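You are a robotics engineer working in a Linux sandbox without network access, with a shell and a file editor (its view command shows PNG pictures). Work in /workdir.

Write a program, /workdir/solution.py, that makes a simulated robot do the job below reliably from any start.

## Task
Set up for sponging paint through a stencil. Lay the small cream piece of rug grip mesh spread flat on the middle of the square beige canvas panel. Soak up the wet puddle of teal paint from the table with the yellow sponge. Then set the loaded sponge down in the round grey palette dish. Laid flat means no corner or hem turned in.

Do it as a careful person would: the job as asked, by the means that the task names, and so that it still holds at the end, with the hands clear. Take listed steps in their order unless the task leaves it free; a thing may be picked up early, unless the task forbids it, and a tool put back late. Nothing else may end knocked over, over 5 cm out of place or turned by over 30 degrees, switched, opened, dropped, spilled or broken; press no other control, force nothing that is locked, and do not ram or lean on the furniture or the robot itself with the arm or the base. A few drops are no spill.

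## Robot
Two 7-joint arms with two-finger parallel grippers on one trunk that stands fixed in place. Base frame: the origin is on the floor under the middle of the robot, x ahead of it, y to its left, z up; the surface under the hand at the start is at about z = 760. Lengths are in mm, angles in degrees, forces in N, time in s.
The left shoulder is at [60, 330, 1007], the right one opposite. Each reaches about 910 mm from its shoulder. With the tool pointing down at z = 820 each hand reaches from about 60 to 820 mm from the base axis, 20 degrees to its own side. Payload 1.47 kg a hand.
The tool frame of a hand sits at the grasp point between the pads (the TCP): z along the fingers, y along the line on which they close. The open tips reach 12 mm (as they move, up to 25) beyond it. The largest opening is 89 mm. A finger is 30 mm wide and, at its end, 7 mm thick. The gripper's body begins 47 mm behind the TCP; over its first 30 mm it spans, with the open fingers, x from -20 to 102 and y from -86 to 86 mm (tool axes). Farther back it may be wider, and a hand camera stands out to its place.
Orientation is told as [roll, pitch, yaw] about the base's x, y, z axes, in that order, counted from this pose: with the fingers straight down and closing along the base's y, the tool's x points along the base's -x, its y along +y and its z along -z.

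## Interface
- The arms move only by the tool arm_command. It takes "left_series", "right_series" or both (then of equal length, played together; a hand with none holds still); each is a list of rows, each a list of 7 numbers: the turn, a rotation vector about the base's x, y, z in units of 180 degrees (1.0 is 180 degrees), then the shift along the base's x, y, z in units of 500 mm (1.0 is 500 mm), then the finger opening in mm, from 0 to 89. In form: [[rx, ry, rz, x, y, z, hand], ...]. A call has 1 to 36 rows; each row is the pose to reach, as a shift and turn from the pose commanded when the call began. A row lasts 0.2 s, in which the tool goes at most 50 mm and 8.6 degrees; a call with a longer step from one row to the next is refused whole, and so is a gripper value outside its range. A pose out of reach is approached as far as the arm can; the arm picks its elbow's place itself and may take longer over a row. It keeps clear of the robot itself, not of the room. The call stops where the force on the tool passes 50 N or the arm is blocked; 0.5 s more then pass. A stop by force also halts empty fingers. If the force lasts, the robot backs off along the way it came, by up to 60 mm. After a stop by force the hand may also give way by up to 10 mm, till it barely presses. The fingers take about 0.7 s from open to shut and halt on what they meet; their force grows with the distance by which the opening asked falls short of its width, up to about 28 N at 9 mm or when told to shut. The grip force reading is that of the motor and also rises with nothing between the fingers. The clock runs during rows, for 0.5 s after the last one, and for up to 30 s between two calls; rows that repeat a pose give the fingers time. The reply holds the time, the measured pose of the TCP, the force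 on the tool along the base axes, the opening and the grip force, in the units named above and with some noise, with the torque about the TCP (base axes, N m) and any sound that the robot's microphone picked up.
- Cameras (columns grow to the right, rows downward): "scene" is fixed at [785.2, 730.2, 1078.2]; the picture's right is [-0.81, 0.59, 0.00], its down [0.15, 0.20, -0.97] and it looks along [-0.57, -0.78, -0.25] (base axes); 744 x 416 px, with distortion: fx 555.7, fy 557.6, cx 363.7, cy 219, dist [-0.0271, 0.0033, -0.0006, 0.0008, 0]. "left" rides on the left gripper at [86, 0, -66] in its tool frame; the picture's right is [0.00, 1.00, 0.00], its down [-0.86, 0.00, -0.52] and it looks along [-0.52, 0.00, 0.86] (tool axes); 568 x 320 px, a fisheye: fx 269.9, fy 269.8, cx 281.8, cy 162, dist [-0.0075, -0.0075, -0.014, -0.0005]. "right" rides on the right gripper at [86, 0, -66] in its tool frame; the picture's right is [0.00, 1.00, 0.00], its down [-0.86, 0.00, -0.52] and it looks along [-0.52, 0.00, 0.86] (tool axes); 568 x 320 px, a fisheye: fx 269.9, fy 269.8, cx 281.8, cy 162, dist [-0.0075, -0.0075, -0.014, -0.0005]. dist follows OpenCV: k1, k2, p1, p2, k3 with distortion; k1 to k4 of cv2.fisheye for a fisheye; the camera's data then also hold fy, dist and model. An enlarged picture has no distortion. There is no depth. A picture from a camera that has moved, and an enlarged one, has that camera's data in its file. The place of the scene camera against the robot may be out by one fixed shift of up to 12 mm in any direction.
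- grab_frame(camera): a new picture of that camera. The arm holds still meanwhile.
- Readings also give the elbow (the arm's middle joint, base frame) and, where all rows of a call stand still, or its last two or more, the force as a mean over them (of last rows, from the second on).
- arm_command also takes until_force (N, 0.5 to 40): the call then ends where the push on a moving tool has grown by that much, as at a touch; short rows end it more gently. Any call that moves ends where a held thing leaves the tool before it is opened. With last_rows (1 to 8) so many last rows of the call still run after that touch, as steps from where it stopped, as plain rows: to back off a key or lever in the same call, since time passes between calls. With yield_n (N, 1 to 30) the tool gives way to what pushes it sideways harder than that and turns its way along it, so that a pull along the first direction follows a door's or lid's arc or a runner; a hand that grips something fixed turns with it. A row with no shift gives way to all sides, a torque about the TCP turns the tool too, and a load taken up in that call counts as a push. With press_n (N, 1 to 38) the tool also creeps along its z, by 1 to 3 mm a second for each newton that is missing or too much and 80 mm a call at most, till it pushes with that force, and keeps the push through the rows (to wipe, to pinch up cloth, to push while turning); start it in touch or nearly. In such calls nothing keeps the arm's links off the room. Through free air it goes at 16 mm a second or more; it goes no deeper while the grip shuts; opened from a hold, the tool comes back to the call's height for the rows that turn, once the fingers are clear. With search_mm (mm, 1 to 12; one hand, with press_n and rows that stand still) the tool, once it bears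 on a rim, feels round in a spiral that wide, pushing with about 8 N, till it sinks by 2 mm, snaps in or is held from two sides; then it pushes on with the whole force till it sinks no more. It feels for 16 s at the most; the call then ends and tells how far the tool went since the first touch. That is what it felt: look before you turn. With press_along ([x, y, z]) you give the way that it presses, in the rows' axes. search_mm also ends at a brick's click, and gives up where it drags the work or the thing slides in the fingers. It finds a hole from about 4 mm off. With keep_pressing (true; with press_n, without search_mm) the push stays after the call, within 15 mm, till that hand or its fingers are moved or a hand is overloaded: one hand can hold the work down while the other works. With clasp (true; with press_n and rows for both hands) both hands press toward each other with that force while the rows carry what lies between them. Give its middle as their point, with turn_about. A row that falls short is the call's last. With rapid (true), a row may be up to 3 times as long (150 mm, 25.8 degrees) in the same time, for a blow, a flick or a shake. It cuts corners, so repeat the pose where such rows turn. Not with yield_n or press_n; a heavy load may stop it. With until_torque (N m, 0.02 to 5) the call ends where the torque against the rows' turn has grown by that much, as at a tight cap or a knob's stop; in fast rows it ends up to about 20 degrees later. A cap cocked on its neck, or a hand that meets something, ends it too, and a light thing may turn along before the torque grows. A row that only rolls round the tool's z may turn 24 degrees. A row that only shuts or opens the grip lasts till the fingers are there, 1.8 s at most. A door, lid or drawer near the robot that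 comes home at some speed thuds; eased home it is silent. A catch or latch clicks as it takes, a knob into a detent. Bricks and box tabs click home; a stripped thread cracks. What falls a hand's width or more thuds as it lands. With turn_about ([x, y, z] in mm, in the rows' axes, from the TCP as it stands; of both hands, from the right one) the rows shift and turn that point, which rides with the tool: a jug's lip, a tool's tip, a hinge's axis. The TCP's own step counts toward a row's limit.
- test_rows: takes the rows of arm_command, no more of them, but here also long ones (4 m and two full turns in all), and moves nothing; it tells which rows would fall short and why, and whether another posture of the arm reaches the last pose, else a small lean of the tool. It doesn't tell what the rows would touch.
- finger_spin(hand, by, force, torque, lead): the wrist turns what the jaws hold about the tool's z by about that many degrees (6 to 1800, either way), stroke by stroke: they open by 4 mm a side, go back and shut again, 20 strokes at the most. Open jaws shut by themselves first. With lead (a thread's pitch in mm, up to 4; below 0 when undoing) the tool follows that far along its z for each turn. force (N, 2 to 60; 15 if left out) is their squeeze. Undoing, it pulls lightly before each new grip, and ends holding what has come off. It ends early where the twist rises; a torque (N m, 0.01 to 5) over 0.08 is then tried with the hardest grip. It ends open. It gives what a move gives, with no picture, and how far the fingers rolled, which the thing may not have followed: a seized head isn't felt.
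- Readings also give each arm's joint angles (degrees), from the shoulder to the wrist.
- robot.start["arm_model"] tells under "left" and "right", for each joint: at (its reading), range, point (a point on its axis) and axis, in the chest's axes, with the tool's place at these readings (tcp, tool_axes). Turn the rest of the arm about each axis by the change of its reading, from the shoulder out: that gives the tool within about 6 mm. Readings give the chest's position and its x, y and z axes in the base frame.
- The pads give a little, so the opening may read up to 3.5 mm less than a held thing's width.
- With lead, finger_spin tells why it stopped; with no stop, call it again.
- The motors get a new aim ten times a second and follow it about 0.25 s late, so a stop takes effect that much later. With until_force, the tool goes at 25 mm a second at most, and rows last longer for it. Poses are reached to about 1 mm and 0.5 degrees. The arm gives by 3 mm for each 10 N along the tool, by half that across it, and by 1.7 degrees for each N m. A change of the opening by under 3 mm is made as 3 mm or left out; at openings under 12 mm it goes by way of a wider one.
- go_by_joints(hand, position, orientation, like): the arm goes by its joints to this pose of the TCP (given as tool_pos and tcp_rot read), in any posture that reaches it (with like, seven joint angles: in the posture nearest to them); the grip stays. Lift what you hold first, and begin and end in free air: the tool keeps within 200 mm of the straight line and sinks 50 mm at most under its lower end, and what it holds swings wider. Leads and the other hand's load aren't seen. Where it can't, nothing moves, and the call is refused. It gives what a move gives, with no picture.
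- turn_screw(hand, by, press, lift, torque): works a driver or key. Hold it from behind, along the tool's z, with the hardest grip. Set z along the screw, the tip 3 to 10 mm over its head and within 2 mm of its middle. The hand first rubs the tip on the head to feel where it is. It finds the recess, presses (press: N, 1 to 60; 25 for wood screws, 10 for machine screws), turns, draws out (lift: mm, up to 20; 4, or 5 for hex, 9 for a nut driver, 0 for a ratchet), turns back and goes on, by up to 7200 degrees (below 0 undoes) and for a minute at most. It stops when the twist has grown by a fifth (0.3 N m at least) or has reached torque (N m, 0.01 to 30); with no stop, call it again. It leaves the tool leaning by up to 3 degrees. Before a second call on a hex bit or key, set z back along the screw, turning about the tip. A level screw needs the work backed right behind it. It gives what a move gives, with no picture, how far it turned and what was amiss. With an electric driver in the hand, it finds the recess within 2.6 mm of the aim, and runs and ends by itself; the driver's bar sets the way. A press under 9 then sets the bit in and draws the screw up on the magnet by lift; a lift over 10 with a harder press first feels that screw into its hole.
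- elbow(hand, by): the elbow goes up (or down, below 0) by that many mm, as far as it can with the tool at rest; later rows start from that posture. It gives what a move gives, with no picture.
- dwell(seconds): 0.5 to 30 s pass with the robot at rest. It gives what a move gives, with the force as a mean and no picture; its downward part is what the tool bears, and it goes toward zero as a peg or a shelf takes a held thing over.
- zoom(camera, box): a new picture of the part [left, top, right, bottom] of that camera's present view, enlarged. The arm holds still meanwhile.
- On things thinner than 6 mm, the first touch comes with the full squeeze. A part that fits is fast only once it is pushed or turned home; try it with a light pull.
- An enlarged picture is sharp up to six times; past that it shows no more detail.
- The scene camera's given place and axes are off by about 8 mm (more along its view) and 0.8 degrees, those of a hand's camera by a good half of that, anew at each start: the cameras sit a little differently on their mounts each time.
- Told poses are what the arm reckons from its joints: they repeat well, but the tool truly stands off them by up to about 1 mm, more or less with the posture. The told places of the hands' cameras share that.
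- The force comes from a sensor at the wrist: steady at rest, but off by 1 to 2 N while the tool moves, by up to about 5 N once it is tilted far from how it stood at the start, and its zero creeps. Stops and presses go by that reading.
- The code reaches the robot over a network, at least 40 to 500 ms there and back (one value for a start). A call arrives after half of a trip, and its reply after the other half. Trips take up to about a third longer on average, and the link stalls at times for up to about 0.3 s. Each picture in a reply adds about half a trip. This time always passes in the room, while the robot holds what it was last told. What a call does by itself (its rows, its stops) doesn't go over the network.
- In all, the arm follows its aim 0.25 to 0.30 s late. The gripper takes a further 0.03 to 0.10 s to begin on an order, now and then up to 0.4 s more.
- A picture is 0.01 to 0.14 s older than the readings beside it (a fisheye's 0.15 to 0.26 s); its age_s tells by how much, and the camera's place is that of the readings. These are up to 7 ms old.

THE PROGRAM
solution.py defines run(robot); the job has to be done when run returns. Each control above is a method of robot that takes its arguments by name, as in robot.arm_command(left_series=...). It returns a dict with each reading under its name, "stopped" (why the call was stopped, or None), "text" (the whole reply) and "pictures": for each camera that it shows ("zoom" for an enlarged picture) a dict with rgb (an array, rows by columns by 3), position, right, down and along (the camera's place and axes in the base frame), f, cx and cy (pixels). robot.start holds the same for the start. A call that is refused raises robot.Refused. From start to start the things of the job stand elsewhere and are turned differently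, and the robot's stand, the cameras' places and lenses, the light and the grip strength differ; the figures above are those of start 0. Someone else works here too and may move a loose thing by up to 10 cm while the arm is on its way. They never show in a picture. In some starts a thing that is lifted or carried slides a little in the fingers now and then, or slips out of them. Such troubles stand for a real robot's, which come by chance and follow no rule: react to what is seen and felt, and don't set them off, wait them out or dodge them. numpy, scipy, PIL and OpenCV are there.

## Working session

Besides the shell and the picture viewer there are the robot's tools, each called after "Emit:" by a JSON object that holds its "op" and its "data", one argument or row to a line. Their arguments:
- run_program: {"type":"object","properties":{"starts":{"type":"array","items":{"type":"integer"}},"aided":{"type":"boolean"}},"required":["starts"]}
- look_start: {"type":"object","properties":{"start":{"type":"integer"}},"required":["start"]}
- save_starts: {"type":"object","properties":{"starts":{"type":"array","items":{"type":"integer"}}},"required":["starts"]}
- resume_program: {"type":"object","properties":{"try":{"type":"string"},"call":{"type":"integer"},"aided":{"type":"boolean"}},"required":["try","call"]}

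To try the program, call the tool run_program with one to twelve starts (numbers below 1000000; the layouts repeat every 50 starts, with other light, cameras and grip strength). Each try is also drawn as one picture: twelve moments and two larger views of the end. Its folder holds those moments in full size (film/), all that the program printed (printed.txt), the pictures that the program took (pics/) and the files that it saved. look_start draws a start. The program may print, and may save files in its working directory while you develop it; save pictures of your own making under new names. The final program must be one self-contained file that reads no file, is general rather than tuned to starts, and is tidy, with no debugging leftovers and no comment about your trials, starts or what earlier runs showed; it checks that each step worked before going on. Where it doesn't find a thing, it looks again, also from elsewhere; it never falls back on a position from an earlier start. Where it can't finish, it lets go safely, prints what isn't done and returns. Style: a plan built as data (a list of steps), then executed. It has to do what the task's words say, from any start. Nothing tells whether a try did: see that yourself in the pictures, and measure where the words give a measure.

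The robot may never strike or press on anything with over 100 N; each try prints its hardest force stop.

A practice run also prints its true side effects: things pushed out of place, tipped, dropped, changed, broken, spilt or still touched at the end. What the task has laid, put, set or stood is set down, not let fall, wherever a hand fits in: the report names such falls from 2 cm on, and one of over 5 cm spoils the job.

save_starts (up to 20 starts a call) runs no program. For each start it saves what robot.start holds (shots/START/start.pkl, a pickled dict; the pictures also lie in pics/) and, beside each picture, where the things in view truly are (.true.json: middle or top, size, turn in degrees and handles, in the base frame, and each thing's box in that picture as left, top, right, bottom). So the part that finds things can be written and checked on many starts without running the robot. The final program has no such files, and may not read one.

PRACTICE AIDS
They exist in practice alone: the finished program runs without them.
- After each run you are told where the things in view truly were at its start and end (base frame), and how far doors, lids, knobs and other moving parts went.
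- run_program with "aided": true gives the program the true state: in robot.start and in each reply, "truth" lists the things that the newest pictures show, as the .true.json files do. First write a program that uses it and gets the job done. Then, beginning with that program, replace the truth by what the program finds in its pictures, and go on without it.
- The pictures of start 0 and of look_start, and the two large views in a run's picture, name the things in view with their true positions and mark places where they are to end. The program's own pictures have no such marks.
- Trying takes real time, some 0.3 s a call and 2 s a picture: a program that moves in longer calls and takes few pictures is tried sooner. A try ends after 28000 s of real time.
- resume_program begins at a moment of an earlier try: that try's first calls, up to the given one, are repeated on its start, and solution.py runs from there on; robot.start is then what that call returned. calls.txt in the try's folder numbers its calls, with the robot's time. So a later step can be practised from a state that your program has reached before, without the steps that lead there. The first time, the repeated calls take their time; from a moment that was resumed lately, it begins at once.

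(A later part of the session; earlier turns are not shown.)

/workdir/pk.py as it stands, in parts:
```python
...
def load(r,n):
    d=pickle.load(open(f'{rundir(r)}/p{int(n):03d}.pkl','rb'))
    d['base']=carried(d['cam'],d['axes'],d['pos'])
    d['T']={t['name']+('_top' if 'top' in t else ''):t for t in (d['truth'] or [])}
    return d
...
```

```bash
cd /workdir && sh build.sh && wc -l solution.py && md5sum solution.py final_candidate2.py && cat src/a_head.py src/d_arm.py
```

```text
1052 solution.py
1149ac133d8639de5667eff07087efd4  solution.py
1149ac133d8639de5667eff07087efd4  final_candidate2.py
"""Set up for sponging paint through a stencil.

The rug grip mesh goes flat onto the middle of the canvas panel, the puddle of
paint goes into the sponge, and the sponge goes into the palette dish.
Lengths are in mm, angles in degrees and forces in N, all in the base frame.
"""
from collections import Counter, namedtuple
from itertools import product

import cv2
import numpy as np
from scipy import ndimage, optimize, signal, spatial
from scipy.spatial.transform import Rotation

# The things of the job.
TABLE_Z = 760.0
CANVAS_SIDE, CANVAS_HEIGHT = 150.0, 4.0
MESH_PITCH = np.array([8.6, 8.95])  # of the strands, along the mesh and across it
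MESH_HALF = 3 * MESH_PITCH
MESH_ENDS = 4.0  # how far loose strand ends stand out at one edge
SPONGE_LENGTH, SPONGE_WIDTH, SPONGE_HEIGHT = 60.0, 41.0, 28.0
DISH_WIDTH, DISH_HEIGHT, DISH_FLOOR = 132.0, 18.0, 4.0

# The robot.
SHOULDER = {"left": np.array([60.0, 330.0]), "right": np.array([60.0, -330.0])}
SIDE = {"left": 1, "right": -1}
OTHER = {"left": "right", "right": "left"}
TOOL_DOWN = np.diag([-1.0, 1.0, -1.0])
REACH = 707.0
OPEN = 89.0
TIP = 25.5  # how far nearly shut fingertips stand beyond the TCP
CLIPPED = 248  # a colour channel this bright is overexposed
DAZZLED = 270  # a camera to which the table is this red mixes up glare and pale things

# Heights of the TCP.
CLEAR_Z = TABLE_Z + 110
LOOK_Z = TABLE_Z + 150
CLOSE_LOOK_Z = {"mesh": TABLE_Z + 62, "sponge": TABLE_Z + 78}
CARRY_Z = {"mesh": TABLE_Z + 77, "sponge": TABLE_Z + 72}

# Grasps: the opening before and while holding, and how far the thing hangs below the TCP.
MESH_SPAN, MESH_HOLD, MESH_HANG = 26.0, 13.0, 43.0
SPONGE_SPAN, SPONGE_HOLD, SPONGE_HANG = 58.0, 32.0, 37.0
WIPE_SQUASH = 2.0
EMPTY_GRIP, FIRM_GRIP = 0.5, 1.8  # grip forces on the sponge

# Where a thing lies; the mesh also tells how fully it is spread, the puddle its outline.
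Spot = namedtuple("Spot", "xy yaw spread outline", defaults=(None, None))


class Trouble(Exception):
    """A step did not go as it should."""


def unit(angle):
    return np.array([np.cos(np.radians(angle)), np.sin(np.radians(angle))])


def frame(yaw):
    return np.array([unit(yaw), unit(yaw + 90)])


def heading(vector):
    return float(np.degrees(np.arctan2(vector[1], vector[0])))


def distance(a, b):
    return float(np.linalg.norm(np.subtract(a, b)))


def nearest_turn(angle, to, period):
    """The angle that equals `angle` up to whole periods and lies nearest to `to`."""
    return to + (angle - to + period / 2) % period - period / 2


def mesh_between_fingers(camera):
    """Whether the folded mesh stands out before the fingertips, for a camera in the tool frame."""
    light = np.log(cv2.GaussianBlur(camera["rgb"][..., 2].astype(np.float32), (0, 0), 1.0) + 4)
    edges = abs(cv2.Sobel(light, cv2.CV_32F, 1, 0)) / 8
    ahead = box_pixels(camera, [24, -12, 24], [30, 12, 40])
    beside = box_pixels(camera, [24, -36, 24], [30, 36, 40])
    beside &= ~box_pixels(camera, [20, -22, 20], [34, 22, 44])
    return np.percentile(edges[ahead], 85) > 2 * np.percentile(edges[beside], 60) + 0.005


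def sponge_between_fingers(camera):
    """Whether yellow fills the gap between the fingers, for a camera in the tool frame."""
    pixels = camera["rgb"][box_pixels(camera, [-12, -10, 12], [20, 10, 20])]
    _, green, blue = tints(pixels, camera["table"])
    return np.median(1.7 * green - blue) > 0.09


# ---------------------------------------------------------------- the arms

LOADS = {None: None,
         "mesh": ([-34, -17, 8], [34, 17, 48]),
         "sponge": ([-36, -25, 3], [36, 25, 42])}


class Arm:
    """One arm with its gripper and its camera."""

    def __init__(self, robot, readings, name):
        self.robot, self.readings, self.name = robot, readings, name
        self.opening = OPEN
        self.load = None
        self.table = None
        self.mounting = None

    def reading(self, what):
        return self.readings[f"{self.name}_{what}"]

    @property
    def position(self):
        return np.array(self.reading("tool_pos"), float)

    @property
    def angles(self):
        """Roll, pitch and yaw; the yaw runs through the wrist's range without a jump."""
        roll, pitch, yaw = self.reading("tcp_rot")
        return np.array([roll, pitch, nearest_turn(yaw, 105 * SIDE[self.name], 360)])

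    @property
    def yaw(self):
        return self.angles[2]

    @property
    def grip(self):
        return self.reading("grasp_force")

    @property
    def dazzled(self):
        return self.table[0] > DAZZLED

    def spare_reach(self, xy, z=TABLE_Z):
        return REACH - 0.3 * max(0.0, z - 860) - distance(xy, SHOULDER[self.name])

    def within_reach(self, xy, z):
        inward = unit(heading(SHOULDER[self.name] - xy))
        return xy + inward * max(0.0, -self.spare_reach(xy, z))

    def easy_yaw(self, xy, turn=50):
        """A yaw over this place that leaves the wrist room to turn both ways."""
        return heading(xy - SHOULDER[self.name]) + SIDE[self.name] * turn

    def yaw_along(self, spot, period=180):
        """A yaw in line with a thing that the wrist allows; the present one if that will do."""
        middle = self.easy_yaw(spot.xy, 35 + period / 2)
        near = nearest_turn(spot.yaw, self.yaw, period)
        if abs(near - middle) < period / 2 + 8:
            return near
        return nearest_turn(spot.yaw, middle, period)

    def play(self, rows, **options):
        """Runs rows of [turn, shift, opening] and tells why they stopped, if they did."""
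        rows = [[float(value) for value in row] for row in rows]
        reply = self.robot.arm_command(**{f"{self.name}_series": rows}, **options)
        self.readings.update(reply)
        self.opening = rows[-1][6]
        return reply["stopped"]

    def rows_to(self, position, angles, opening, stride):
        start = Rotation.from_euler("xyz", self.angles, degrees=True)
        shift, swing = position - self.position, angles - self.angles
        count = int(np.clip(np.ceil(np.linalg.norm(shift) / stride), 1, 34))
        count = max(count, int(np.ceil(np.linalg.norm(swing) / 7.5)))
        rows = []
        for part in np.arange(1, count + 1) / count:
            turn = Rotation.from_euler("xyz", self.angles + swing * part, degrees=True)
            rows.append([*(turn * start.inv()).as_rotvec() / np.pi, *shift * part / 500, opening])
        return rows

    def move(self, xy=None, z=None, yaw=None, pitch=0.0, opening=None, stride=None, slack=3.0):
        """Goes in a straight line to a pose, and makes sure that it got there."""
        position = self.position
        position[:2] = position[:2] if xy is None else xy
        position[2] = position[2] if z is None else z
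        angles = np.array([0.0, pitch, self.yaw if yaw is None else yaw])
        opening = self.opening if opening is None else opening
        stride = stride or (25 if self.load else 42)
        for _ in range(3):
            rows = self.rows_to(position, angles, opening, stride)[:34]
            stopped = self.play(rows + rows[-1:] * (2 if slack < 3 else 0))
            if stopped:
                raise Trouble(f"the {self.name} arm {stopped}")
            if distance(position, self.position) < slack and distance(angles, self.angles) < slack:
                return
        raise Trouble(f"the {self.name} arm cannot reach {position.round()}")

    def travel(self, xy, z, yaw, pitch=0.0, slack=10.0):
        """Rises first if need be, then goes over a place, or as near to it as it reaches."""
        if self.position[2] < min(z, CLEAR_Z) - 5:
            self.move(z=min(z, CLEAR_Z), slack=10)
        self.move(self.within_reach(xy, z), z, yaw, pitch, None if self.load else OPEN,
                  slack=slack)

    def touch_down(self, lowest, force):
        """Sinks slowly until it meets something; gives the height at which it did, or None."""
        goal = np.r_[self.position[:2], lowest]
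        angles = np.array([0.0, 0.0, self.yaw])
        met = self.play(self.rows_to(goal, angles, self.opening, 2.5), until_force=force)
        return self.position[2] if met else None

    def fingers(self, openings, **options):
        self.play([[0, 0, 0, 0, 0, 0, opening] for opening in openings], **options)

    def picture(self):
        """A new picture, with the camera in the tool frame."""
        reply = self.robot.grab_frame(camera=self.name)
        self.readings.update(reply)
        axes = self.axes()
        camera = carried(reply["pictures"][self.name], axes.T, -axes.T @ self.position)
        if self.table is None:
            self.table = table_colour(camera["rgb"])
        camera["table"] = self.table
        gap = self.reading("finger_gap")
        if self.mounting is None and gap > OPEN - 1:
            self.mounting = mounting_error(camera)
        if self.mounting is not None:
            camera = remounted(camera, self.mounting)
        camera["clear"] = clear_pixels(camera, gap, LOADS[self.load])
        return camera

    def axes(self):
        return Rotation.from_euler("xyz", self.angles, degrees=True).as_matrix() @ TOOL_DOWN

    def look(self):
        """A new picture, with the camera in the base frame; a load must still be in the hand."""
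        camera = self.picture()
        if self.load and not self.still_holds(camera):
            raise Trouble(f"the {self.load} is not in the {self.name} hand")
        return carried(camera, self.axes(), self.position)

    def still_holds(self, camera):
        if self.load == "mesh":
            return mesh_between_fingers(camera)
        return self.grip > FIRM_GRIP and sponge_between_fingers(camera)
```

```bash
cd /workdir && cat src/e_job.py
```

```text
# ---------------------------------------------------------------- the job

FINDERS = {"mesh": find_mesh, "canvas": find_canvas, "sponge": find_sponge,
           "dish": find_dish, "puddle": find_puddle}
RADIUS = {"mesh": 42, "canvas": 100, "sponge": 38, "dish": 68, "puddle": 48}

# Poses from which a hand overlooks the table: x, y to its own side, z, pitch.
LOOKOUTS = ((375, 230, 1085, 9), (400, 420, 1060, 15), (470, 90, 1040, 20), (330, 90, 1040, 15))
REST = (320, 540, 1060)

# Ways to look at one place: the hand's shift (ahead, aside), its rise and pitch, and how far
# round the place to search. A hand with a load stays low and looks past it.
GLANCES = (((0, 0), 0, 0, 140), ((0, 0), 60, 25, 220))
GLANCES_PAST_LOAD = (((0, 0), 0, 0, 140), ((40, 110), 0, 0, 200), ((40, -110), 0, 0, 200),
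                     ((110, 0), 0, 0, 200))


class Job:
    """The two arms, and what has been seen of the table."""

    def __init__(self, robot):
        readings = dict(robot.start)
        self.arms = {name: Arm(robot, readings, name) for name in ("right", "left")}
        self.places = {}
        self.felt_table = TABLE_Z
        self.dry_stains = None

    def holder(self, thing):
        return next((arm for arm in self.arms.values() if arm.load == thing), None)

    def holds(self, thing):
        arm = self.holder(thing)
        return arm is not None and arm.still_holds(arm.picture())

    def let_go(self, arm):
        """Notes that the hand's load now lies below it."""
        self.places[arm.load] = Spot(arm.position[:2], arm.yaw)
        arm.load = None

    def rest(self, arm):
        xy = np.array([REST[0], SIDE[arm.name] * REST[1]], float)
        if not arm.load and distance(arm.position, [*xy, REST[2]]) > 30:
            arm.travel(xy, REST[2], arm.easy_yaw(xy), slack=30)

    def make_way_for(self, arm):
        self.rest(self.arms[OTHER[arm.name]])

    def floor_under(self, xy):
        """The height of what bears a thing at this place; on the dish's rim it lies aslant."""
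        canvas, dish = self.places.get("canvas"), self.places.get("dish")
        if canvas:
            offset = xy - canvas.xy
            if max(abs(offset @ unit(canvas.yaw + turn)) for turn in (0, 90)) < CANVAS_SIDE / 2:
                return TABLE_Z + CANVAS_HEIGHT
        if dish:
            beyond_rim = distance(xy, dish.xy) - DISH_WIDTH / 2
            if beyond_rim < 18:
                return TABLE_Z + (DISH_FLOOR if beyond_rim < -32 else DISH_HEIGHT / 2)
        return TABLE_Z

    def spot(self, camera, thing, centre, half):
        """Finds a thing in a picture and notes its place."""
        found = FINDERS[thing](camera, centre, half)
        if found and thing in ("mesh", "sponge") and self.floor_under(found.xy) > TABLE_Z:
            found = FINDERS[thing](camera, found.xy, 70, self.floor_under(found.xy))
        if found:
            self.places[thing] = found
        return found

    def overview(self, x, y, z, pitch):
        """A picture from each empty hand at this lookout; the one farther across goes first."""
        cameras = []
        for arm in sorted(self.arms.values(), key=lambda arm: SIDE[arm.name] * arm.position[1]):
            if not arm.load:
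                if y < 200:
                    self.make_way_for(arm)
                xy = np.array([x, SIDE[arm.name] * y], float)
                arm.travel(xy, z, arm.easy_yaw(xy, 20), pitch, slack=np.inf)
                cameras.append(arm.look())
        return cameras

    def search(self, things):
        """Looks over the whole table, from one lookout after another, until all are found."""
        missing = list(things)
        for lookout in LOOKOUTS:
            cameras = self.overview(*lookout)
            for thing in list(missing):
                views = []
                for camera in cameras:
                    below = np.array([460.0, camera["position"][1]])
                    if self.spot(camera, thing, below, np.array([270, 440])):
                        found = self.places[thing]
                        doubt = camera["table"][0] > DAZZLED, distance(found.xy, below)
                        views.append((doubt, found))
                if views:
                    self.places[thing] = min(views, key=lambda view: view[0])[1]
                    missing.remove(thing)
            if not missing:
                return
        raise Trouble("nowhere to be seen: " + ", ".join(missing))

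    def locate(self, arm, thing, z, yaw):
        """Looks at a thing from over its last known place, and farther afield if it is gone."""
        last = self.places[thing].xy
        for shift, rise, pitch, half in GLANCES_PAST_LOAD if arm.load else GLANCES:
            arm.travel(last + shift @ frame(yaw), z + rise, yaw, pitch)
            if self.spot(arm.look(), thing, last, half):
                return self.places[thing]
        self.search([thing])
        self.make_way_for(arm)
        return self.places[thing]

    def settle_over(self, arm, thing, z, yaw_for):
        """Follows a thing until two looks agree; gives its spot, or None if it is out of reach."""
        for _ in range(5):
            before = self.places[thing]
            yaw = yaw_for(before)
            spot = self.locate(arm, thing, z, yaw)
            if arm.spare_reach(spot.xy) < 0:
                return None
            overhead = distance(arm.position, [*spot.xy, z]) < 15
            if overhead and distance(spot.xy, before.xy) < 8 and abs(yaw_for(spot) - yaw) < 10:
                return spot
        raise Trouble(f"the {thing} does not stay in view")

    def approach(self, arm, thing):
        """Brings a hand close over a thing, as settle_over; the other sights for a dazzled one."""
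        guide = self.arms[OTHER[arm.name]]
        can_guide = not guide.load and guide.spare_reach(self.places[thing].xy) > 0
        if not (arm.dazzled and can_guide) or guide.dazzled:
            guide = arm
        self.make_way_for(guide)
        heights = LOOK_Z, CLOSE_LOOK_Z[thing]
        for z in heights:
            spot = self.settle_over(guide, thing, z, guide.yaw_along)
            if not spot or arm.spare_reach(spot.xy) < 0:
                return None
        if guide is not arm:
            self.make_way_for(arm)
            for z in heights:
                arm.travel(spot.xy, z, arm.yaw_along(spot))
        return spot

    def clearance(self, points, things):
        return min(np.linalg.norm(points - self.places[thing].xy, axis=-1).min() - RADIUS[thing]
                   for thing in things if thing in self.places)

    def free_spot(self, thing, arms):
        """A bare place in line with the things on the table that these arms all reach."""
        ends = self.places["canvas"].xy, self.places["dish"].xy
        spots = [xy + [shift, 0] for xy in np.linspace(*ends, 40) for shift in (-25, 0, 25)]
        spots = [xy for xy in spots if all(arm.spare_reach(xy) > 40 for arm in arms)]
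        if not spots:
            raise Trouble(f"no place to set the {thing} down")
        return max(spots, key=lambda xy: self.clearance(xy, set(self.places) - {thing}))

    def carry(self, arm, goal, yaw):
        """Takes the load toward a place, bearing away from the paint and from other things."""
        start, z = arm.position[:2], CARRY_Z[arm.load]
        others = {"sponge", "puddle"} if arm.load == "mesh" else {"mesh"}

        def route(bow):
            return [start + (goal - start) * part + [bow, 0] for part in (0.25, 0.75)]

        def merit(bow):
            corners = [start, *route(bow), goal]
            line = np.vstack([np.linspace(a, b, 12) for a, b in zip(corners, corners[1:])])
            stretch = min(0.0, *(arm.spare_reach(xy) - 5 for xy in route(bow)))
            return min(self.clearance(line, others), 45) - 0.05 * bow + 10 * stretch

        bow = max((0, 30, 60, 90), key=merit) if distance(start, goal) > 200 else 0
        if bow:
            for xy in route(bow):
                arm.travel(xy, z, (arm.yaw + yaw) / 2)
        arm.travel(goal, z, yaw)

    def take(self, thing, goals, grasp, set_down):
        """Gets a thing into a hand that reaches all its goals, by way of the other if need be."""
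        for _ in range(4):
            stops = [self.places[name].xy for name in goals]
            able = [arm for arm in self.arms.values() if min(map(arm.spare_reach, stops)) > 0]
            if not able:
                raise Trouble(f"no one arm reaches the {' and the '.join(goals)}")
            wanted = max(able, key=lambda arm: min(map(arm.spare_reach, stops)))
            arm = self.holder(thing)
            if arm in able:
                return
            if arm:
                xy = self.free_spot(thing, self.arms.values())
                self.carry(arm, xy, arm.easy_yaw(xy))
                set_down(self, arm)
                continue
            xy = self.places[thing].xy
            arm = wanted if wanted.spare_reach(xy) > 0 else self.arms[OTHER[wanted.name]]
            if arm.spare_reach(xy) < 0:
                raise Trouble(f"the {thing} is out of reach")
            spot = self.approach(arm, thing)
            if spot:
                grasp(self, arm, spot)
        if not self.holder(thing):
            raise Trouble(f"the {thing} was not picked up")


def survey(job):
    job.search(["canvas", "dish", "mesh", "sponge", "puddle"])


def all_found(job):
    return set(job.places) == set(FINDERS)


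def pinch_mesh(job, arm, spot):
    """Gathers a loose fold along the mesh's middle; a tight one would leave a crease."""
    floor = job.floor_under(spot.xy)
    arm.move(spot.xy, floor + TIP + 12, arm.yaw_along(spot), opening=MESH_SPAN, slack=1.5)
    touch = arm.touch_down(floor + TIP - 12, 2.0)
    if touch is None or touch > floor + TIP + 10:
        raise Trouble("the fingers did not land where the mesh should lie")
    job.felt_table = touch - TIP - 2.0 - (floor - TABLE_Z)
    arm.fingers([MESH_SPAN] * 3 + [20] + [MESH_HOLD] * 3, press_n=5)
    arm.load = "mesh"
    arm.move(z=CARRY_Z["mesh"], stride=12)


def release_mesh(job, arm):
    """Brings the hanging edges down to the surface and lets the fold spring open on it."""
    floor = job.floor_under(arm.position[:2]) + job.felt_table - TABLE_Z
    arm.move(z=floor + MESH_HANG, stride=8, slack=1.5)
    job.let_go(arm)
    arm.fingers([17, 20, 24, 30, 36])
    arm.move(z=floor + 90, stride=15)


def pick_up_mesh(job):
    job.take("mesh", ["canvas"], pinch_mesh, release_mesh)


def holds_mesh(job):
    return job.holds("mesh")


def lay_mesh(job):
    arm = job.holder("mesh")

    def square_with(canvas):
        return arm.yaw_along(canvas, 90)

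    job.carry(arm, job.places["canvas"].xy, square_with(job.places["canvas"]))
    canvas = job.settle_over(arm, "canvas", CARRY_Z["mesh"], square_with)
    if not canvas:
        raise Trouble("the canvas is out of this arm's reach")
    arm.move(canvas.xy, yaw=square_with(canvas), slack=1.5)
    release_mesh(job, arm)


def inspect(job, thing, base, is_right):
    """Whether a thing lies rightly on its base: seen from above, closer, or by the other hand.

    A hand that does not reach the place turns so that it sees it beside its fingers.
    """
    arms = sorted(job.arms.values(), key=lambda arm: -arm.spare_reach(job.places[base].xy))
    for arm, z in product(arms, (LOOK_Z, CLEAR_Z)):
        job.make_way_for(arm)
        under = job.places[base]
        reaches = arm.spare_reach(under.xy) > 0
        yaw = arm.yaw_along(under, 90) if reaches else arm.easy_yaw(under.xy, 100)
        under = job.locate(arm, base, z, yaw)
        upper = job.spot(arm.look(), thing, under.xy, 140)
        if upper and is_right(upper, distance(upper.xy, under.xy)):
            return True
    return False


def mesh_is_laid(job):
    return inspect(job, "mesh", "canvas", lambda mesh, offset: mesh.spread > 0.3 and offset < 12)


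def grip_sponge(job, arm, spot):
    """Takes the sponge lightly by its sides, the fingertips well above its underside."""
    floor = job.floor_under(spot.xy)
    arm.move(spot.xy, yaw=arm.yaw_along(spot), opening=SPONGE_SPAN, slack=2.0)
    arm.move(z=floor + SPONGE_HANG, stride=12)
    arm.fingers([44, 38, SPONGE_HOLD, SPONGE_HOLD])
    while arm.grip < 1.5 * FIRM_GRIP and arm.opening > SPONGE_HEIGHT - 6:
        arm.fingers([arm.opening - 4] * 3)
    arm.load = "sponge"
    arm.move(z=CARRY_Z["sponge"], stride=12)


def lower_sponge(arm, floor):
    """Brings the sponge down onto a surface; gives the height of the touch, or None."""
    arm.move(z=floor + SPONGE_HANG + 14, stride=10)
    return arm.touch_down(floor + TIP + 2, 1.5)


def release_sponge(job, arm):
    floor = job.floor_under(arm.position[:2])
    if arm.grip > EMPTY_GRIP:
        lower_sponge(arm, floor)
    job.let_go(arm)
    arm.fingers([38, 44, 50, SPONGE_SPAN])
    arm.move(z=floor + 90, stride=15)


def pick_up_sponge(job):
    goals = [goal for goal in ("puddle", "dish") if goal in job.places]
    job.take("sponge", goals, grip_sponge, release_sponge)


def holds_sponge(job):
    return job.holds("sponge")


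def near(points, outline, margin):
    return np.array([cv2.pointPolygonTest(outline, tuple(map(float, xy)), True) > -margin
                     for xy in points], bool)


def wet_paint(job, arm):
    """The square millimetres of wet paint, as seen past either side of the held sponge.

    Teal that lies away from the puddle before any wiping is an old stain and does not count.
    """
    puddle = job.places["puddle"]
    yaw = arm.easy_yaw(puddle.xy)
    places = [puddle.xy + (25, aside) @ frame(yaw) for aside in (-100, 100)]
    teal = []
    for xy in sorted(places, key=lambda xy: distance(xy, arm.position[:2])):
        arm.travel(xy, CARRY_Z["sponge"], yaw)
        teal.append(teal_points(arm.look(), puddle.xy))
    teal = np.unique(np.vstack(teal), axis=0)
    if job.dry_stains is None:
        job.dry_stains = teal[~near(teal, puddle.outline, 25)]
    if len(job.dry_stains) and len(teal):
        teal = teal[spatial.KDTree(job.dry_stains).query(teal)[0] > 8]
    return teal


def wiping_path(paint, yaw):
    """Overlapping lanes along the fingers' closing line: over the paint, then wider and back."""
    axes = frame(yaw)
    low, high = (paint @ axes.T).min(0), (paint @ axes.T).max(0)
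    middle = (low + high) / 2
    path, way = [middle], 1
    for order, margin in ((1, np.array([8, 14])), (-1, np.array([16, 30]))):
        half = np.maximum((high - low) / 2 + margin - [SPONGE_LENGTH / 2, SPONGE_WIDTH / 2], 8)
        for lane in np.linspace(-half[0], half[0], int(np.ceil(half[0] / 14)) + 1)[::order]:
            path += [middle + [lane, -way * half[1]], middle + [lane, way * half[1]]]
            way = -way
    return np.array(path + [middle]) @ axes


def wipe(arm, paint):
    path = wiping_path(paint, arm.yaw)
    arm.move(path[0])
    touch = lower_sponge(arm, TABLE_Z)
    if touch is None or arm.grip < EMPTY_GRIP:
        raise Trouble("the sponge was not brought onto the table")
    z = max(touch - WIPE_SQUASH, TABLE_Z + TIP + 2)
    arm.fingers([arm.opening] * 5)
    for xy in path[1:]:
        arm.move(xy, z, stride=7, slack=5)
    arm.move(z=CARRY_Z["sponge"], stride=10)


def soak_up_paint(job):
    """Wipes the whole puddle, and then wherever beads of it have stayed behind."""
    arm = job.holder("sponge")
    wipe(arm, np.vstack([wet_paint(job, arm), *job.places["puddle"].outline]))
    beads = wet_paint(job, arm)
    if len(beads):
        wipe(arm, beads)


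def paint_is_gone(job):
    if len(wet_paint(job, job.holder("sponge"))) < 30:
        del job.places["puddle"]
    return "puddle" not in job.places


def set_sponge_in_dish(job):
    arm = job.holder("sponge")

    def easy(dish):
        return arm.easy_yaw(dish.xy)

    job.carry(arm, job.places["dish"].xy, easy(job.places["dish"]))
    dish = job.settle_over(arm, "dish", CARRY_Z["sponge"], easy)
    if not dish:
        raise Trouble("the dish is out of this arm's reach")
    arm.move(dish.xy, slack=2.0)
    release_sponge(job, arm)


def sponge_is_in_dish(job):
    return inspect(job, "sponge", "dish", lambda sponge, offset: offset < 18)


def clear_hands(job):
    for arm in job.arms.values():
        job.rest(arm)


def hands_are_clear(job):
    return all(arm.position[2] > CLEAR_Z and not arm.load for arm in job.arms.values())


# A step is done and then checked; if either goes wrong, its remedy's steps come before a new try.
Step = namedtuple("Step", "name do check remedy")
SURVEY = Step("find the things", survey, all_found, [])
PICK_UP_MESH = Step("pick up the mesh", pick_up_mesh, holds_mesh, [])
LAY_MESH = Step("lay the mesh flat on the middle of the canvas", lay_mesh, mesh_is_laid,
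                [PICK_UP_MESH])
PICK_UP_SPONGE = Step("pick up the sponge", pick_up_sponge, holds_sponge, [])
SOAK_UP = Step("soak up the puddle", soak_up_paint, paint_is_gone, [PICK_UP_SPONGE])
SET_SPONGE = Step("set the sponge down in the dish", set_sponge_in_dish, sponge_is_in_dish,
                  [PICK_UP_SPONGE])
REVIEW = Step("see that the mesh has stayed in place", clear_hands, mesh_is_laid,
              [PICK_UP_MESH, LAY_MESH])
CLEAR_HANDS = Step("clear the hands", clear_hands, hands_are_clear, [])

PLAN = [SURVEY, PICK_UP_MESH, LAY_MESH, PICK_UP_SPONGE, SOAK_UP, SET_SPONGE, REVIEW, CLEAR_HANDS]
RELEASES = {"mesh": release_mesh, "sponge": release_sponge}
MOST_SETBACKS = 5


def recover(job):
    """After a setback: lifts a low hand, and sets down a load that is not surely held."""
    for arm in job.arms.values():
        if arm.position[2] < CARRY_Z.get(arm.load, CLEAR_Z) - 5:
            arm.move(z=CARRY_Z.get(arm.load, CLEAR_Z), stride=12, slack=10)
        if arm.load and not arm.still_holds(arm.picture()):
            RELEASES[arm.load](job, arm)


def stow_sponge(job):
    """A sponge that may have paint in it is safest in the dish."""
    if job.holder("sponge"):
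        set_sponge_in_dish(job)


def set_loads_down(job):
    for arm in job.arms.values():
        if arm.load:
            xy = job.free_spot(arm.load, [arm])
            job.carry(arm, xy, arm.easy_yaw(xy))
            RELEASES[arm.load](job, arm)


GIVING_UP = [recover, stow_sponge, set_loads_down, clear_hands]


def run(robot):
    job = Job(robot)
    to_do, setbacks, shaken = list(PLAN), Counter(), False
    while to_do and setbacks[to_do[0].name] <= MOST_SETBACKS:
        step = to_do[0]
        try:
            if shaken:
                recover(job)
            step.do(job)
            if not step.check(job):
                raise Trouble("the check failed")
            print(f"done: {step.name}")
            to_do, shaken = to_do[1:], False
        except (Trouble, robot.Refused) as trouble:
            print(f"setback: {step.name}: {trouble}")
            setbacks[step.name] += 1
            if setbacks[step.name] <= MOST_SETBACKS:
                to_do = step.remedy + to_do
            shaken = True
    if to_do:
        for action in GIVING_UP:
            try:
                action(job)
            except (Trouble, robot.Refused) as trouble:
                print(f"while letting go: {trouble}")
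        print("not done or not confirmed: " + "; ".join(step.name for step in to_do))
```

```bash
cd /workdir && cat > js.py <<'E'
import pickle,glob,os
rows=[]
for p in sorted(glob.glob('shots/*/start.pkl'),key=lambda p:int(p.split('/')[1])):
    s=pickle.load(open(p,'rb'))
    n=int(p.split('/')[1])
    rows.append((n,s['left_joint angles'],s['right_joint angles'],s['left_tool_pos'],s['right_tool_pos'],s['left_tcp_rot'],s['right_tcp_rot']))
import numpy as np
for k,name in ((1,'left'),(2,'right')):
    a=np.array([r[k] for r in rows])
    print(name,'min',a.min(0),'max',a.max(0))
    for r in rows:
        if r[k][6]>-100: print(' odd',name,r[0],r[0]%50,r[k],r[k+2],r[k+4])
print(len(rows))
E
python3 js.py
```

```text
left min [  13.5  -47.5  -55.3  106.7  -31.8   68.  -159.6] max [  84.6    2.4   15.5  128.7    0.7   98.7 -133.9]
right min [ -57.7  -56.6  -83.1   93.4  -53.5   68.4 -161. ] max [ 115.3   38.9   83.5  128.     0.3   96.4 -131.2]
120
```

```bash
cd /workdir && cat > js2.py <<'E'
import pickle,glob,os
import numpy as np
for p in sorted(glob.glob('shots/*/start.pkl'),key=lambda p:int(p.split('/')[1])):
    s=pickle.load(open(p,'rb'))
    n=int(p.split('/')[1])
    for name in ('left','right'):
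        j=s[name+'_joint angles']
        if j[0]<15 or j[6]>-100 or j[2]>10: print(n,n%50,name,j,s[name+'_tool_pos'],s[name+'_elbow'])
E
python3 js2.py; ls; ls tries 2>/dev/null | tail -5
```

```text
2006 6 right [-57.7, 38.9, 83.5, 93.4, -39.0, 83.3, -150.5] [597.1, -296.4, 1004.5] [205.0, -460.9, 1231.1]
3043 43 left [13.5, 2.4, 15.5, 106.7, -0.6, 71.1, -150.8] [489.1, 95.1, 1012.4] [117.9, 302.0, 1298.1]
__pycache__
build.sh
calib.pkl
calib.py
e1.py
e10.py
e11.py
e12.py
e2.py
e3.py
e4.py
e5.py
e6.py
e7.py
e8.py
e9.py
ed.py
expo.py
faults.txt
final_candidate.py
final_candidate2.py
fuzz.py
fz2.py
g1.py
g2.py
g3.py
g4.py
g5.py
g6.py
g7.py
g8.py
gain.py
h1.py
h2.py
h3.py
h4.py
h5.py
h6.py
h7.py
h8.py
js.py
js2.py
lib.py
lint.py
mkfault.py
mont.py
pics
pk.py
q1.py
q2.py
q3.py
q4.py
q5.py
q6.py
q7.py
q8.py
q9.py
rep.py
rep2.py
runs
shots
sol_dbg_016.py
solution.py
src
src_try1
src_v1
src_v2
src_v3
start0
stats.py
summ.py
t1.py
t2.py
t3.py
tile.py
v
viewf.py
vis.py
```

```bash
cd /workdir && cat fuzz.py; cat build.sh; cat src/z_debug.py; cat rep2.py
```

```text
"""kinematic mock: the program's logic over many layouts, with moved things and slips"""
import os,sys,json,glob,io,contextlib,traceback; os.environ['OMP_NUM_THREADS']=os.environ['OPENBLAS_NUM_THREADS']='1'
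exec(''.join(open(f'src/{n}.py').read() for n in('a_head','b_camera','c_find','d_arm','e_job')))
from multiprocessing import Pool
class Refused(Exception): pass
class Mock:
    Refused=Refused
    def __init__(s,seed,rough):
        r=s.r=np.random.default_rng(seed); s.notes=[]; s.calls=0
        o=np.array([r.choice([-50,0,50]),r.choice([-50,0,50,100])])
        s.T={'canvas':[o+[425.,-360],-90.],'mesh':[o+[445.,120],r.uniform(0,360)],'puddle':[o+[405.,-70],0.]}
        s.edge=o[0]+290
        for th,lo,hi in(('dish',(340,300),(560,590)),('sponge',(300,-260),(570,260))):
            while True:
                xy=r.uniform(lo,hi)
                if s.free(th,xy): s.T[th]=[xy,r.uniform(-90,90)]; break
        s.paint=True; s.held={}; s.P={'left':np.array([438.,150,1028]),'right':np.array([518.,-353,1009])}
        s.R={n:Rotation.identity() for n in s.P}; s.gap={n:89. for n in s.P}
        s.moves=set(r.integers(5,70,size=r.integers(0,3))) if rough else set(); s.slips=int(r.integers(0,3)) if rough else 0
        s.dazzle={n:(300 if r.random()<.15 else 200) for n in s.P}; s.start=s.read()
    def free(s,th,xy):
        if xy[0]-RADIUS[th]*.4<s.edge-20 or xy[0]>s.edge+290: return False
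        return all(distance(xy,v[0])>RADIUS[th]+RADIUS[k]-5 for k,v in s.T.items() if k!=th)
    def yaw(s,n): return s.R[n].as_euler('xyz',degrees=True)[2]
    def read(s):
        d={'stopped':None}
        for n in s.P:
            d[n+'_tool_pos']=s.P[n]+s.r.normal(0,.3,3); d[n+'_tcp_rot']=s.R[n].as_euler('xyz',degrees=True)
            d[n+'_finger_gap']=s.gap[n]; d[n+'_grasp_force']=4. if s.held.get(n)=='sponge' else 0.
        return d
    def arm_command(s,left_series=None,right_series=None,until_force=None,press_n=None):
        s.calls+=1
        if s.calls>2500: raise RuntimeError('endless')
        n='left' if left_series else 'right'; rows=np.array(left_series or right_series)
        if not 1<=len(rows)<=36: s.notes.append('REFUSED rows'); raise Refused('rows')
        p0,R0=s.P[n].copy(),s.R[n]; Rs=[Rotation.from_rotvec(w[:3]*np.pi)*R0 for w in rows]; Ps=p0+rows[:,3:6]*500
        for a,b,c,d in zip([p0,*Ps],Ps,[R0,*Rs],Rs):
            if distance(a,b)>50 or np.degrees((d*c.inv()).magnitude())>8.6: s.notes.append('REFUSED step'); raise Refused('step')
        if s.calls in s.moves:
            th=s.r.choice([t for t in('mesh','sponge','dish','canvas') if t not in s.held.values()])
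            for _ in range(20):
                d=unit(s.r.uniform(0,360))*s.r.uniform(30,100)
                if s.free(th,s.T[th][0]+d) and min(s.P[k][2] for k in s.P)>860 and min(distance(s.T[th][0]+d,SHOULDER[k]) for k in s.P)<690:
                    rider={'canvas':'mesh','dish':'sponge'}.get(th)
                    if rider and distance(s.T[rider][0],s.T[th][0])<60: s.T[rider][0]=s.T[rider][0]+d
                    s.T[th][0]=s.T[th][0]+d; s.notes.append('moved '+th); break
        stopped=None
        for p,R,w in zip(Ps,Rs,rows):
            th=s.held.get(n); dyaw=nearest_turn(R.as_euler('xyz',degrees=True)[2]-s.yaw(n),0,360)
            s.P[n],s.R[n],s.gap[n]=p.copy(),R,w[6]
            rel=nearest_turn(SIDE[n]*(s.yaw(n)-heading(p[:2]-SHOULDER[n])),120,360)
            if not -5<rel<290 and s.calls>4: s.notes.append('WRIST')
            if distance(p[:2],SHOULDER[n])>715: s.notes.append('REACH')
            if distance(s.P['left'],s.P['right'])<200: s.notes.append('ARMS NEAR')
            if th: s.T[th]=[p[:2].copy(),s.T[th][1]+dyaw]
            if th=='sponge' and p[2]<800:
                if distance(p[:2],s.T['puddle'][0])<15: s.paint=False
                if 25<distance(p[:2],s.T['dish'][0])<90: s.notes.append('RUBS dish')
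                if distance(p[:2],s.T['mesh'][0])<50: s.notes.append('RUBS mesh')
                if abs(p[:2]-s.T['canvas'][0]).max()<95 and not s.paint: s.notes.append('RUBS canvas')
            if th and w[6]>{'mesh':19,'sponge':42}[th]: del s.held[n]
            elif th and s.slips and p[2]>815 and s.r.random()<.012:
                del s.held[n]; s.slips-=1; s.T[th][1]+=s.r.normal(0,15); s.notes.append('slip '+th)
            elif not th:
                for t,g,z in(('mesh',14,800),('sponge',34,812)):
                    if w[6]<g and p[2]<z and distance(p[:2],s.T[t][0])<12 and (t=='mesh' or w[6]>20): s.held[n]=t
            floor=760+(4 if abs(p[:2]-s.T['canvas'][0]).max()<75 or distance(p[:2],s.T['dish'][0])<50 else 0)
            if until_force and p[2]<floor+(38 if s.held.get(n)=='sponge' else 28): stopped='touch'; break
        return dict(s.read(),stopped=stopped)
def picture(self):
    m=self.robot; self.readings.update(m.read()); self.table=np.array([m.dazzle[self.name],150,100])
    return dict(position=np.array([86.,0,-66]),right=np.zeros(3),down=np.zeros(3),along=np.zeros(3),table=self.table,m=m)
Arm.picture=picture; Arm.still_holds=lambda self,c:self.robot.held.get(self.name)==self.load
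def finder(th):
    def f(c,centre,half,floor=None):
        m=c['m']; xy,yaw=m.T[th]
        if th in m.held.values() or (abs(xy-centre)>half).any() or distance(xy,c['position'][:2])>1.3*(c['position'][2]-760)+60 or m.r.random()<.03: return None
        if th=='mesh' and c['table'][0]>270 and abs(xy-m.T['canvas'][0]).max()<75: return None
        if th=='puddle': return Spot(xy,0.,outline=np.float32([[xy+40*unit(a)] for a in range(0,360,30)])) if m.paint else None
        return Spot(xy+m.r.normal(0,1,2),nearest_turn(yaw,0,{'mesh':360,'sponge':180}.get(th,90))+m.r.normal(0,1),1.0)
    return f
for th in FINDERS: FINDERS[th]=finder(th)
def teal_points(c,centre): return centre+(np.random.default_rng(0).uniform(-35,35,(200,2)) if c['m'].paint else np.zeros((0,2)))
def one(a):
    m=Mock(*a); out=io.StringIO()
    try:
        with contextlib.redirect_stdout(out): run(m)
    except Exception: return a,['CRASH '+traceback.format_exc()[-300:]],m.notes,out.getvalue()
    bad=[k for k,v in(('paint',m.paint),('mesh off',distance(m.T['mesh'][0],m.T['canvas'][0])>12),('sponge off',distance(m.T['sponge'][0],m.T['dish'][0])>18),('held',m.held),('said not done','not done' in out.getvalue())) if v]
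    return a,bad+sorted({x for x in m.notes if x[0].isupper()}),m.notes,out.getvalue()
if __name__=='__main__':
    for rough in(0,1):
        with Pool(2) as p: R=p.map(one,[(k,rough) for k in range(int(sys.argv[1]))])
        C=Counter(tuple(r[1]) for r in R); print('rough',rough,'ok',C[()],'of',len(R))
        for k,v in C.most_common():
            if k:
                e=[r for r in R if tuple(r[1])==k]
                print(' ',v,k,[r[0][0] for r in e[:4]],[x for x in e[0][2] if x[0].islower()],Counter(l.split(': ')[-1] for r in e for l in r[3].splitlines() if l.startswith('setback')).most_common(3))
cd /workdir
cat src/a_head.py src/b_camera.py src/c_find.py src/d_arm.py src/e_job.py > solution.py
if [ "$1" = dbg ]; then cat src/z_debug.py >> solution.py; fi
python3 -m py_compile solution.py


# ---- development logging
_truth = {}
def _note(r):
    for t in (r.get('truth') or []):
        _truth[t['name'] + ('_top' if 'top' in t else '')] = t
_N = {'mesh': 'rug grip mesh', 'canvas': 'canvas panel', 'sponge': 'sponge', 'dish': 'palette'}
_play, _picture, _spot, _holds, _teal = Arm.play, Arm.picture, Job.spot, Arm.still_holds, teal_points
import pickle
_count = [0]
def play(self, rows, **o):
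    r = _play(self, rows, **o)
    g = self.reading
    print(f"   {self.readings['time_s']} {self.name[0]} n{len(rows)} {o or ''} {g('tool_pos')} {g('tcp_rot')} F{g('ft_force')} gap {g('finger_gap')} gf {g('grasp_force')} j7 {g('joint angles')[6]} {(r or '')[:60]}")
    if self.readings['time_s'] > 400: raise RuntimeError('dev time cap')
    return r
def picture(self):
    c = _picture(self); _note(self.readings); _count[0] += 1
    pickle.dump(dict(cam=c, axes=self.axes(), pos=self.position, load=self.load, name=self.name, truth=self.readings.get('truth'), gap=self.reading('finger_gap'), gf=self.reading('grasp_force')), open(f'p{_count[0]:03d}.pkl', 'wb'))
    m = _truth.get('rug grip mesh')
    extra = ''
    if m and self.load == 'mesh':
        extra = f"mesh {m['centre']} top {m['top_z']} low {[k[2] for k in m['own_corners']]}"
    if self.load == 'sponge' and 'sponge' in _truth:
        extra = f"sponge rel {((np.array(_truth['sponge']['centre']) - self.position) @ self.axes()).round(1)}"
    print(f"   PIC {_count[0]} {self.name} {extra}")
    return c
def spot(self, camera, thing, centre, half):
    f = _spot(self, camera, thing, centre, half)
    t = _truth.get(_N.get(thing))
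    e = '' if not (f and t) else f"err {(f.xy - t['centre'][:2]).round(1)} top {t.get('top_z')}"
    print('   SPOT', thing, f and (f.xy.round(1).tolist(), round(f.yaw, 1), np.round(f.spread, 2).tolist() if thing == 'mesh' else ''), e)
    return f
def holds(self, camera):
    r = _holds(self, camera); print('   HOLDS', self.load, r); return r
def teal_points(camera, centre):
    r = _teal(camera, centre); print('   TEAL', len(r)); return r
Arm.play, Arm.picture, Job.spot, Arm.still_holds = play, picture, spot, holds

_run = run
def run(robot):
    import sys, io, builtins
    log = open('log.txt', 'w')
    def quiet(*a):
        builtins.print(*a, file=log, flush=True)
        if not str(a[0]).startswith('  ') and not str(a[0]).startswith('done'): builtins.print(*a)
    globals()['print'] = quiet
    _run(robot)
"""montage from a clean-build run's own pictures: mesh, puddle before, table after (2 views), dish"""
import json,os,re
exec(open('pk.py').read().split("if __name__")[0])
def cam(p):
    c={k:(np.array(v) if isinstance(v,list) else v) for k,v in json.load(open(p[:-3]+'json')).items()}
    c['rgb']=cv2.imread(p)[...,::-1]; c['name']=p; return c
def top(c,xy,z,half=100,step=0.8):
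    g=np.moveaxis(np.indices((int(2*half/step),)*2),0,-1)*step+np.array(xy)-half
    px=project(c,np.dstack([g,np.full(g.shape[:2],float(z))])).astype(np.float32)
    return cv2.remap(np.ascontiguousarray(c['rgb']),px,None,cv2.INTER_CUBIC)
ims=[]
for D in sorted(glob.glob(f'runs/{int(sys.argv[1]):03d}_*'),key=lambda p:int(p.split('start')[1])):
    if "not done" in open(D+"/printed.txt").read(): print("skipped",D); continue
    C=[cam(p) for p in sorted(glob.glob(D+'/pics/*.png')) if 'scene' not in p and '/000_' not in p]
    first=C[:2]
    for c in C:
        c['table']=table_colour(first[0]['rgb'] if ('left' in c['name'])==('left' in first[0]['name']) else first[1]['rgb']); c['clear']=np.ones(c['rgb'].shape[:2],bool)
    pud=next(s for s in (find_puddle(c,np.array([460,c['position'][1]]),np.array([270,440])) for c in first) if s).xy
    Lf=[c for c in C if 'left' in c['name']]; R=[c for c in C if 'right' in c['name']]
    tcp=lambda c: c['position']+ (c['along']*0.52+c['down']*0.86)*86 + (c['along']*0.86-c['down']*0.52)*66
    near=[c for c in Lf if 80<distance(tcp(c)[:2],pud)<125 and abs(tcp(c)[2]-832)<3]
    ims+=[label(top(R[-1],tcp(R[-1])[:2],765),D[5:]),top(near[-6] if len(near)>5 else near[0],pud,760),top(near[-2],pud,760),top(near[-1],pud,760),top(Lf[-1],tcp(Lf[-1])[:2],778)]
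sheet('v/t.png',ims,10,0.75)
```

Emit:
{"op": "save_starts", "data": {
  "starts": [5945]
}}

```text
shots/5945: start.pkl, pics/000_scene.true.json, pics/000_right.true.json, pics/000_left.true.json
```

```bash
cd /workdir && ls runs | tail -16; D=$(ls -d runs/031_*5841*); ls $D; head -12 $D/calls.txt | cut -c1-300; cat ed.py; python3 rep2.py 31
```

```text
029_start21
030_start14
030_start23
031_start5002
031_start5107
031_start5213
031_start5318
031_start5424
031_start5529
031_start5633
031_start5738
031_start5841
031_start5945
031_start6010
031_start6126
032_start5945
calls.txt
film
film.png
pics
printed.txt
solution.py
1 1.4 s arm_command
2 1.6 s grab_frame
3 3.0 s arm_command
4 3.1 s grab_frame
5 8.7 s arm_command
6 12.6 s arm_command
7 12.8 s grab_frame
8 15.4 s arm_command
9 15.6 s grab_frame
10 17.4 s arm_command
11 19.4 s arm_command
12 21.8 s arm_command
def sub(path,pairs):
    s=open(path).read()
    for a,b in pairs:
        assert s.count(a)==1,(path,a,s.count(a))
        s=s.replace(a,b)
    open(path,'w').write(s)
def between(path,a,b,new):
    s=open(path).read(); i=s.index(a); j=s.index(b,i) if b else len(s); open(path,'w').write(s[:i]+new+s[j:])
skipped runs/031_start5945
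```

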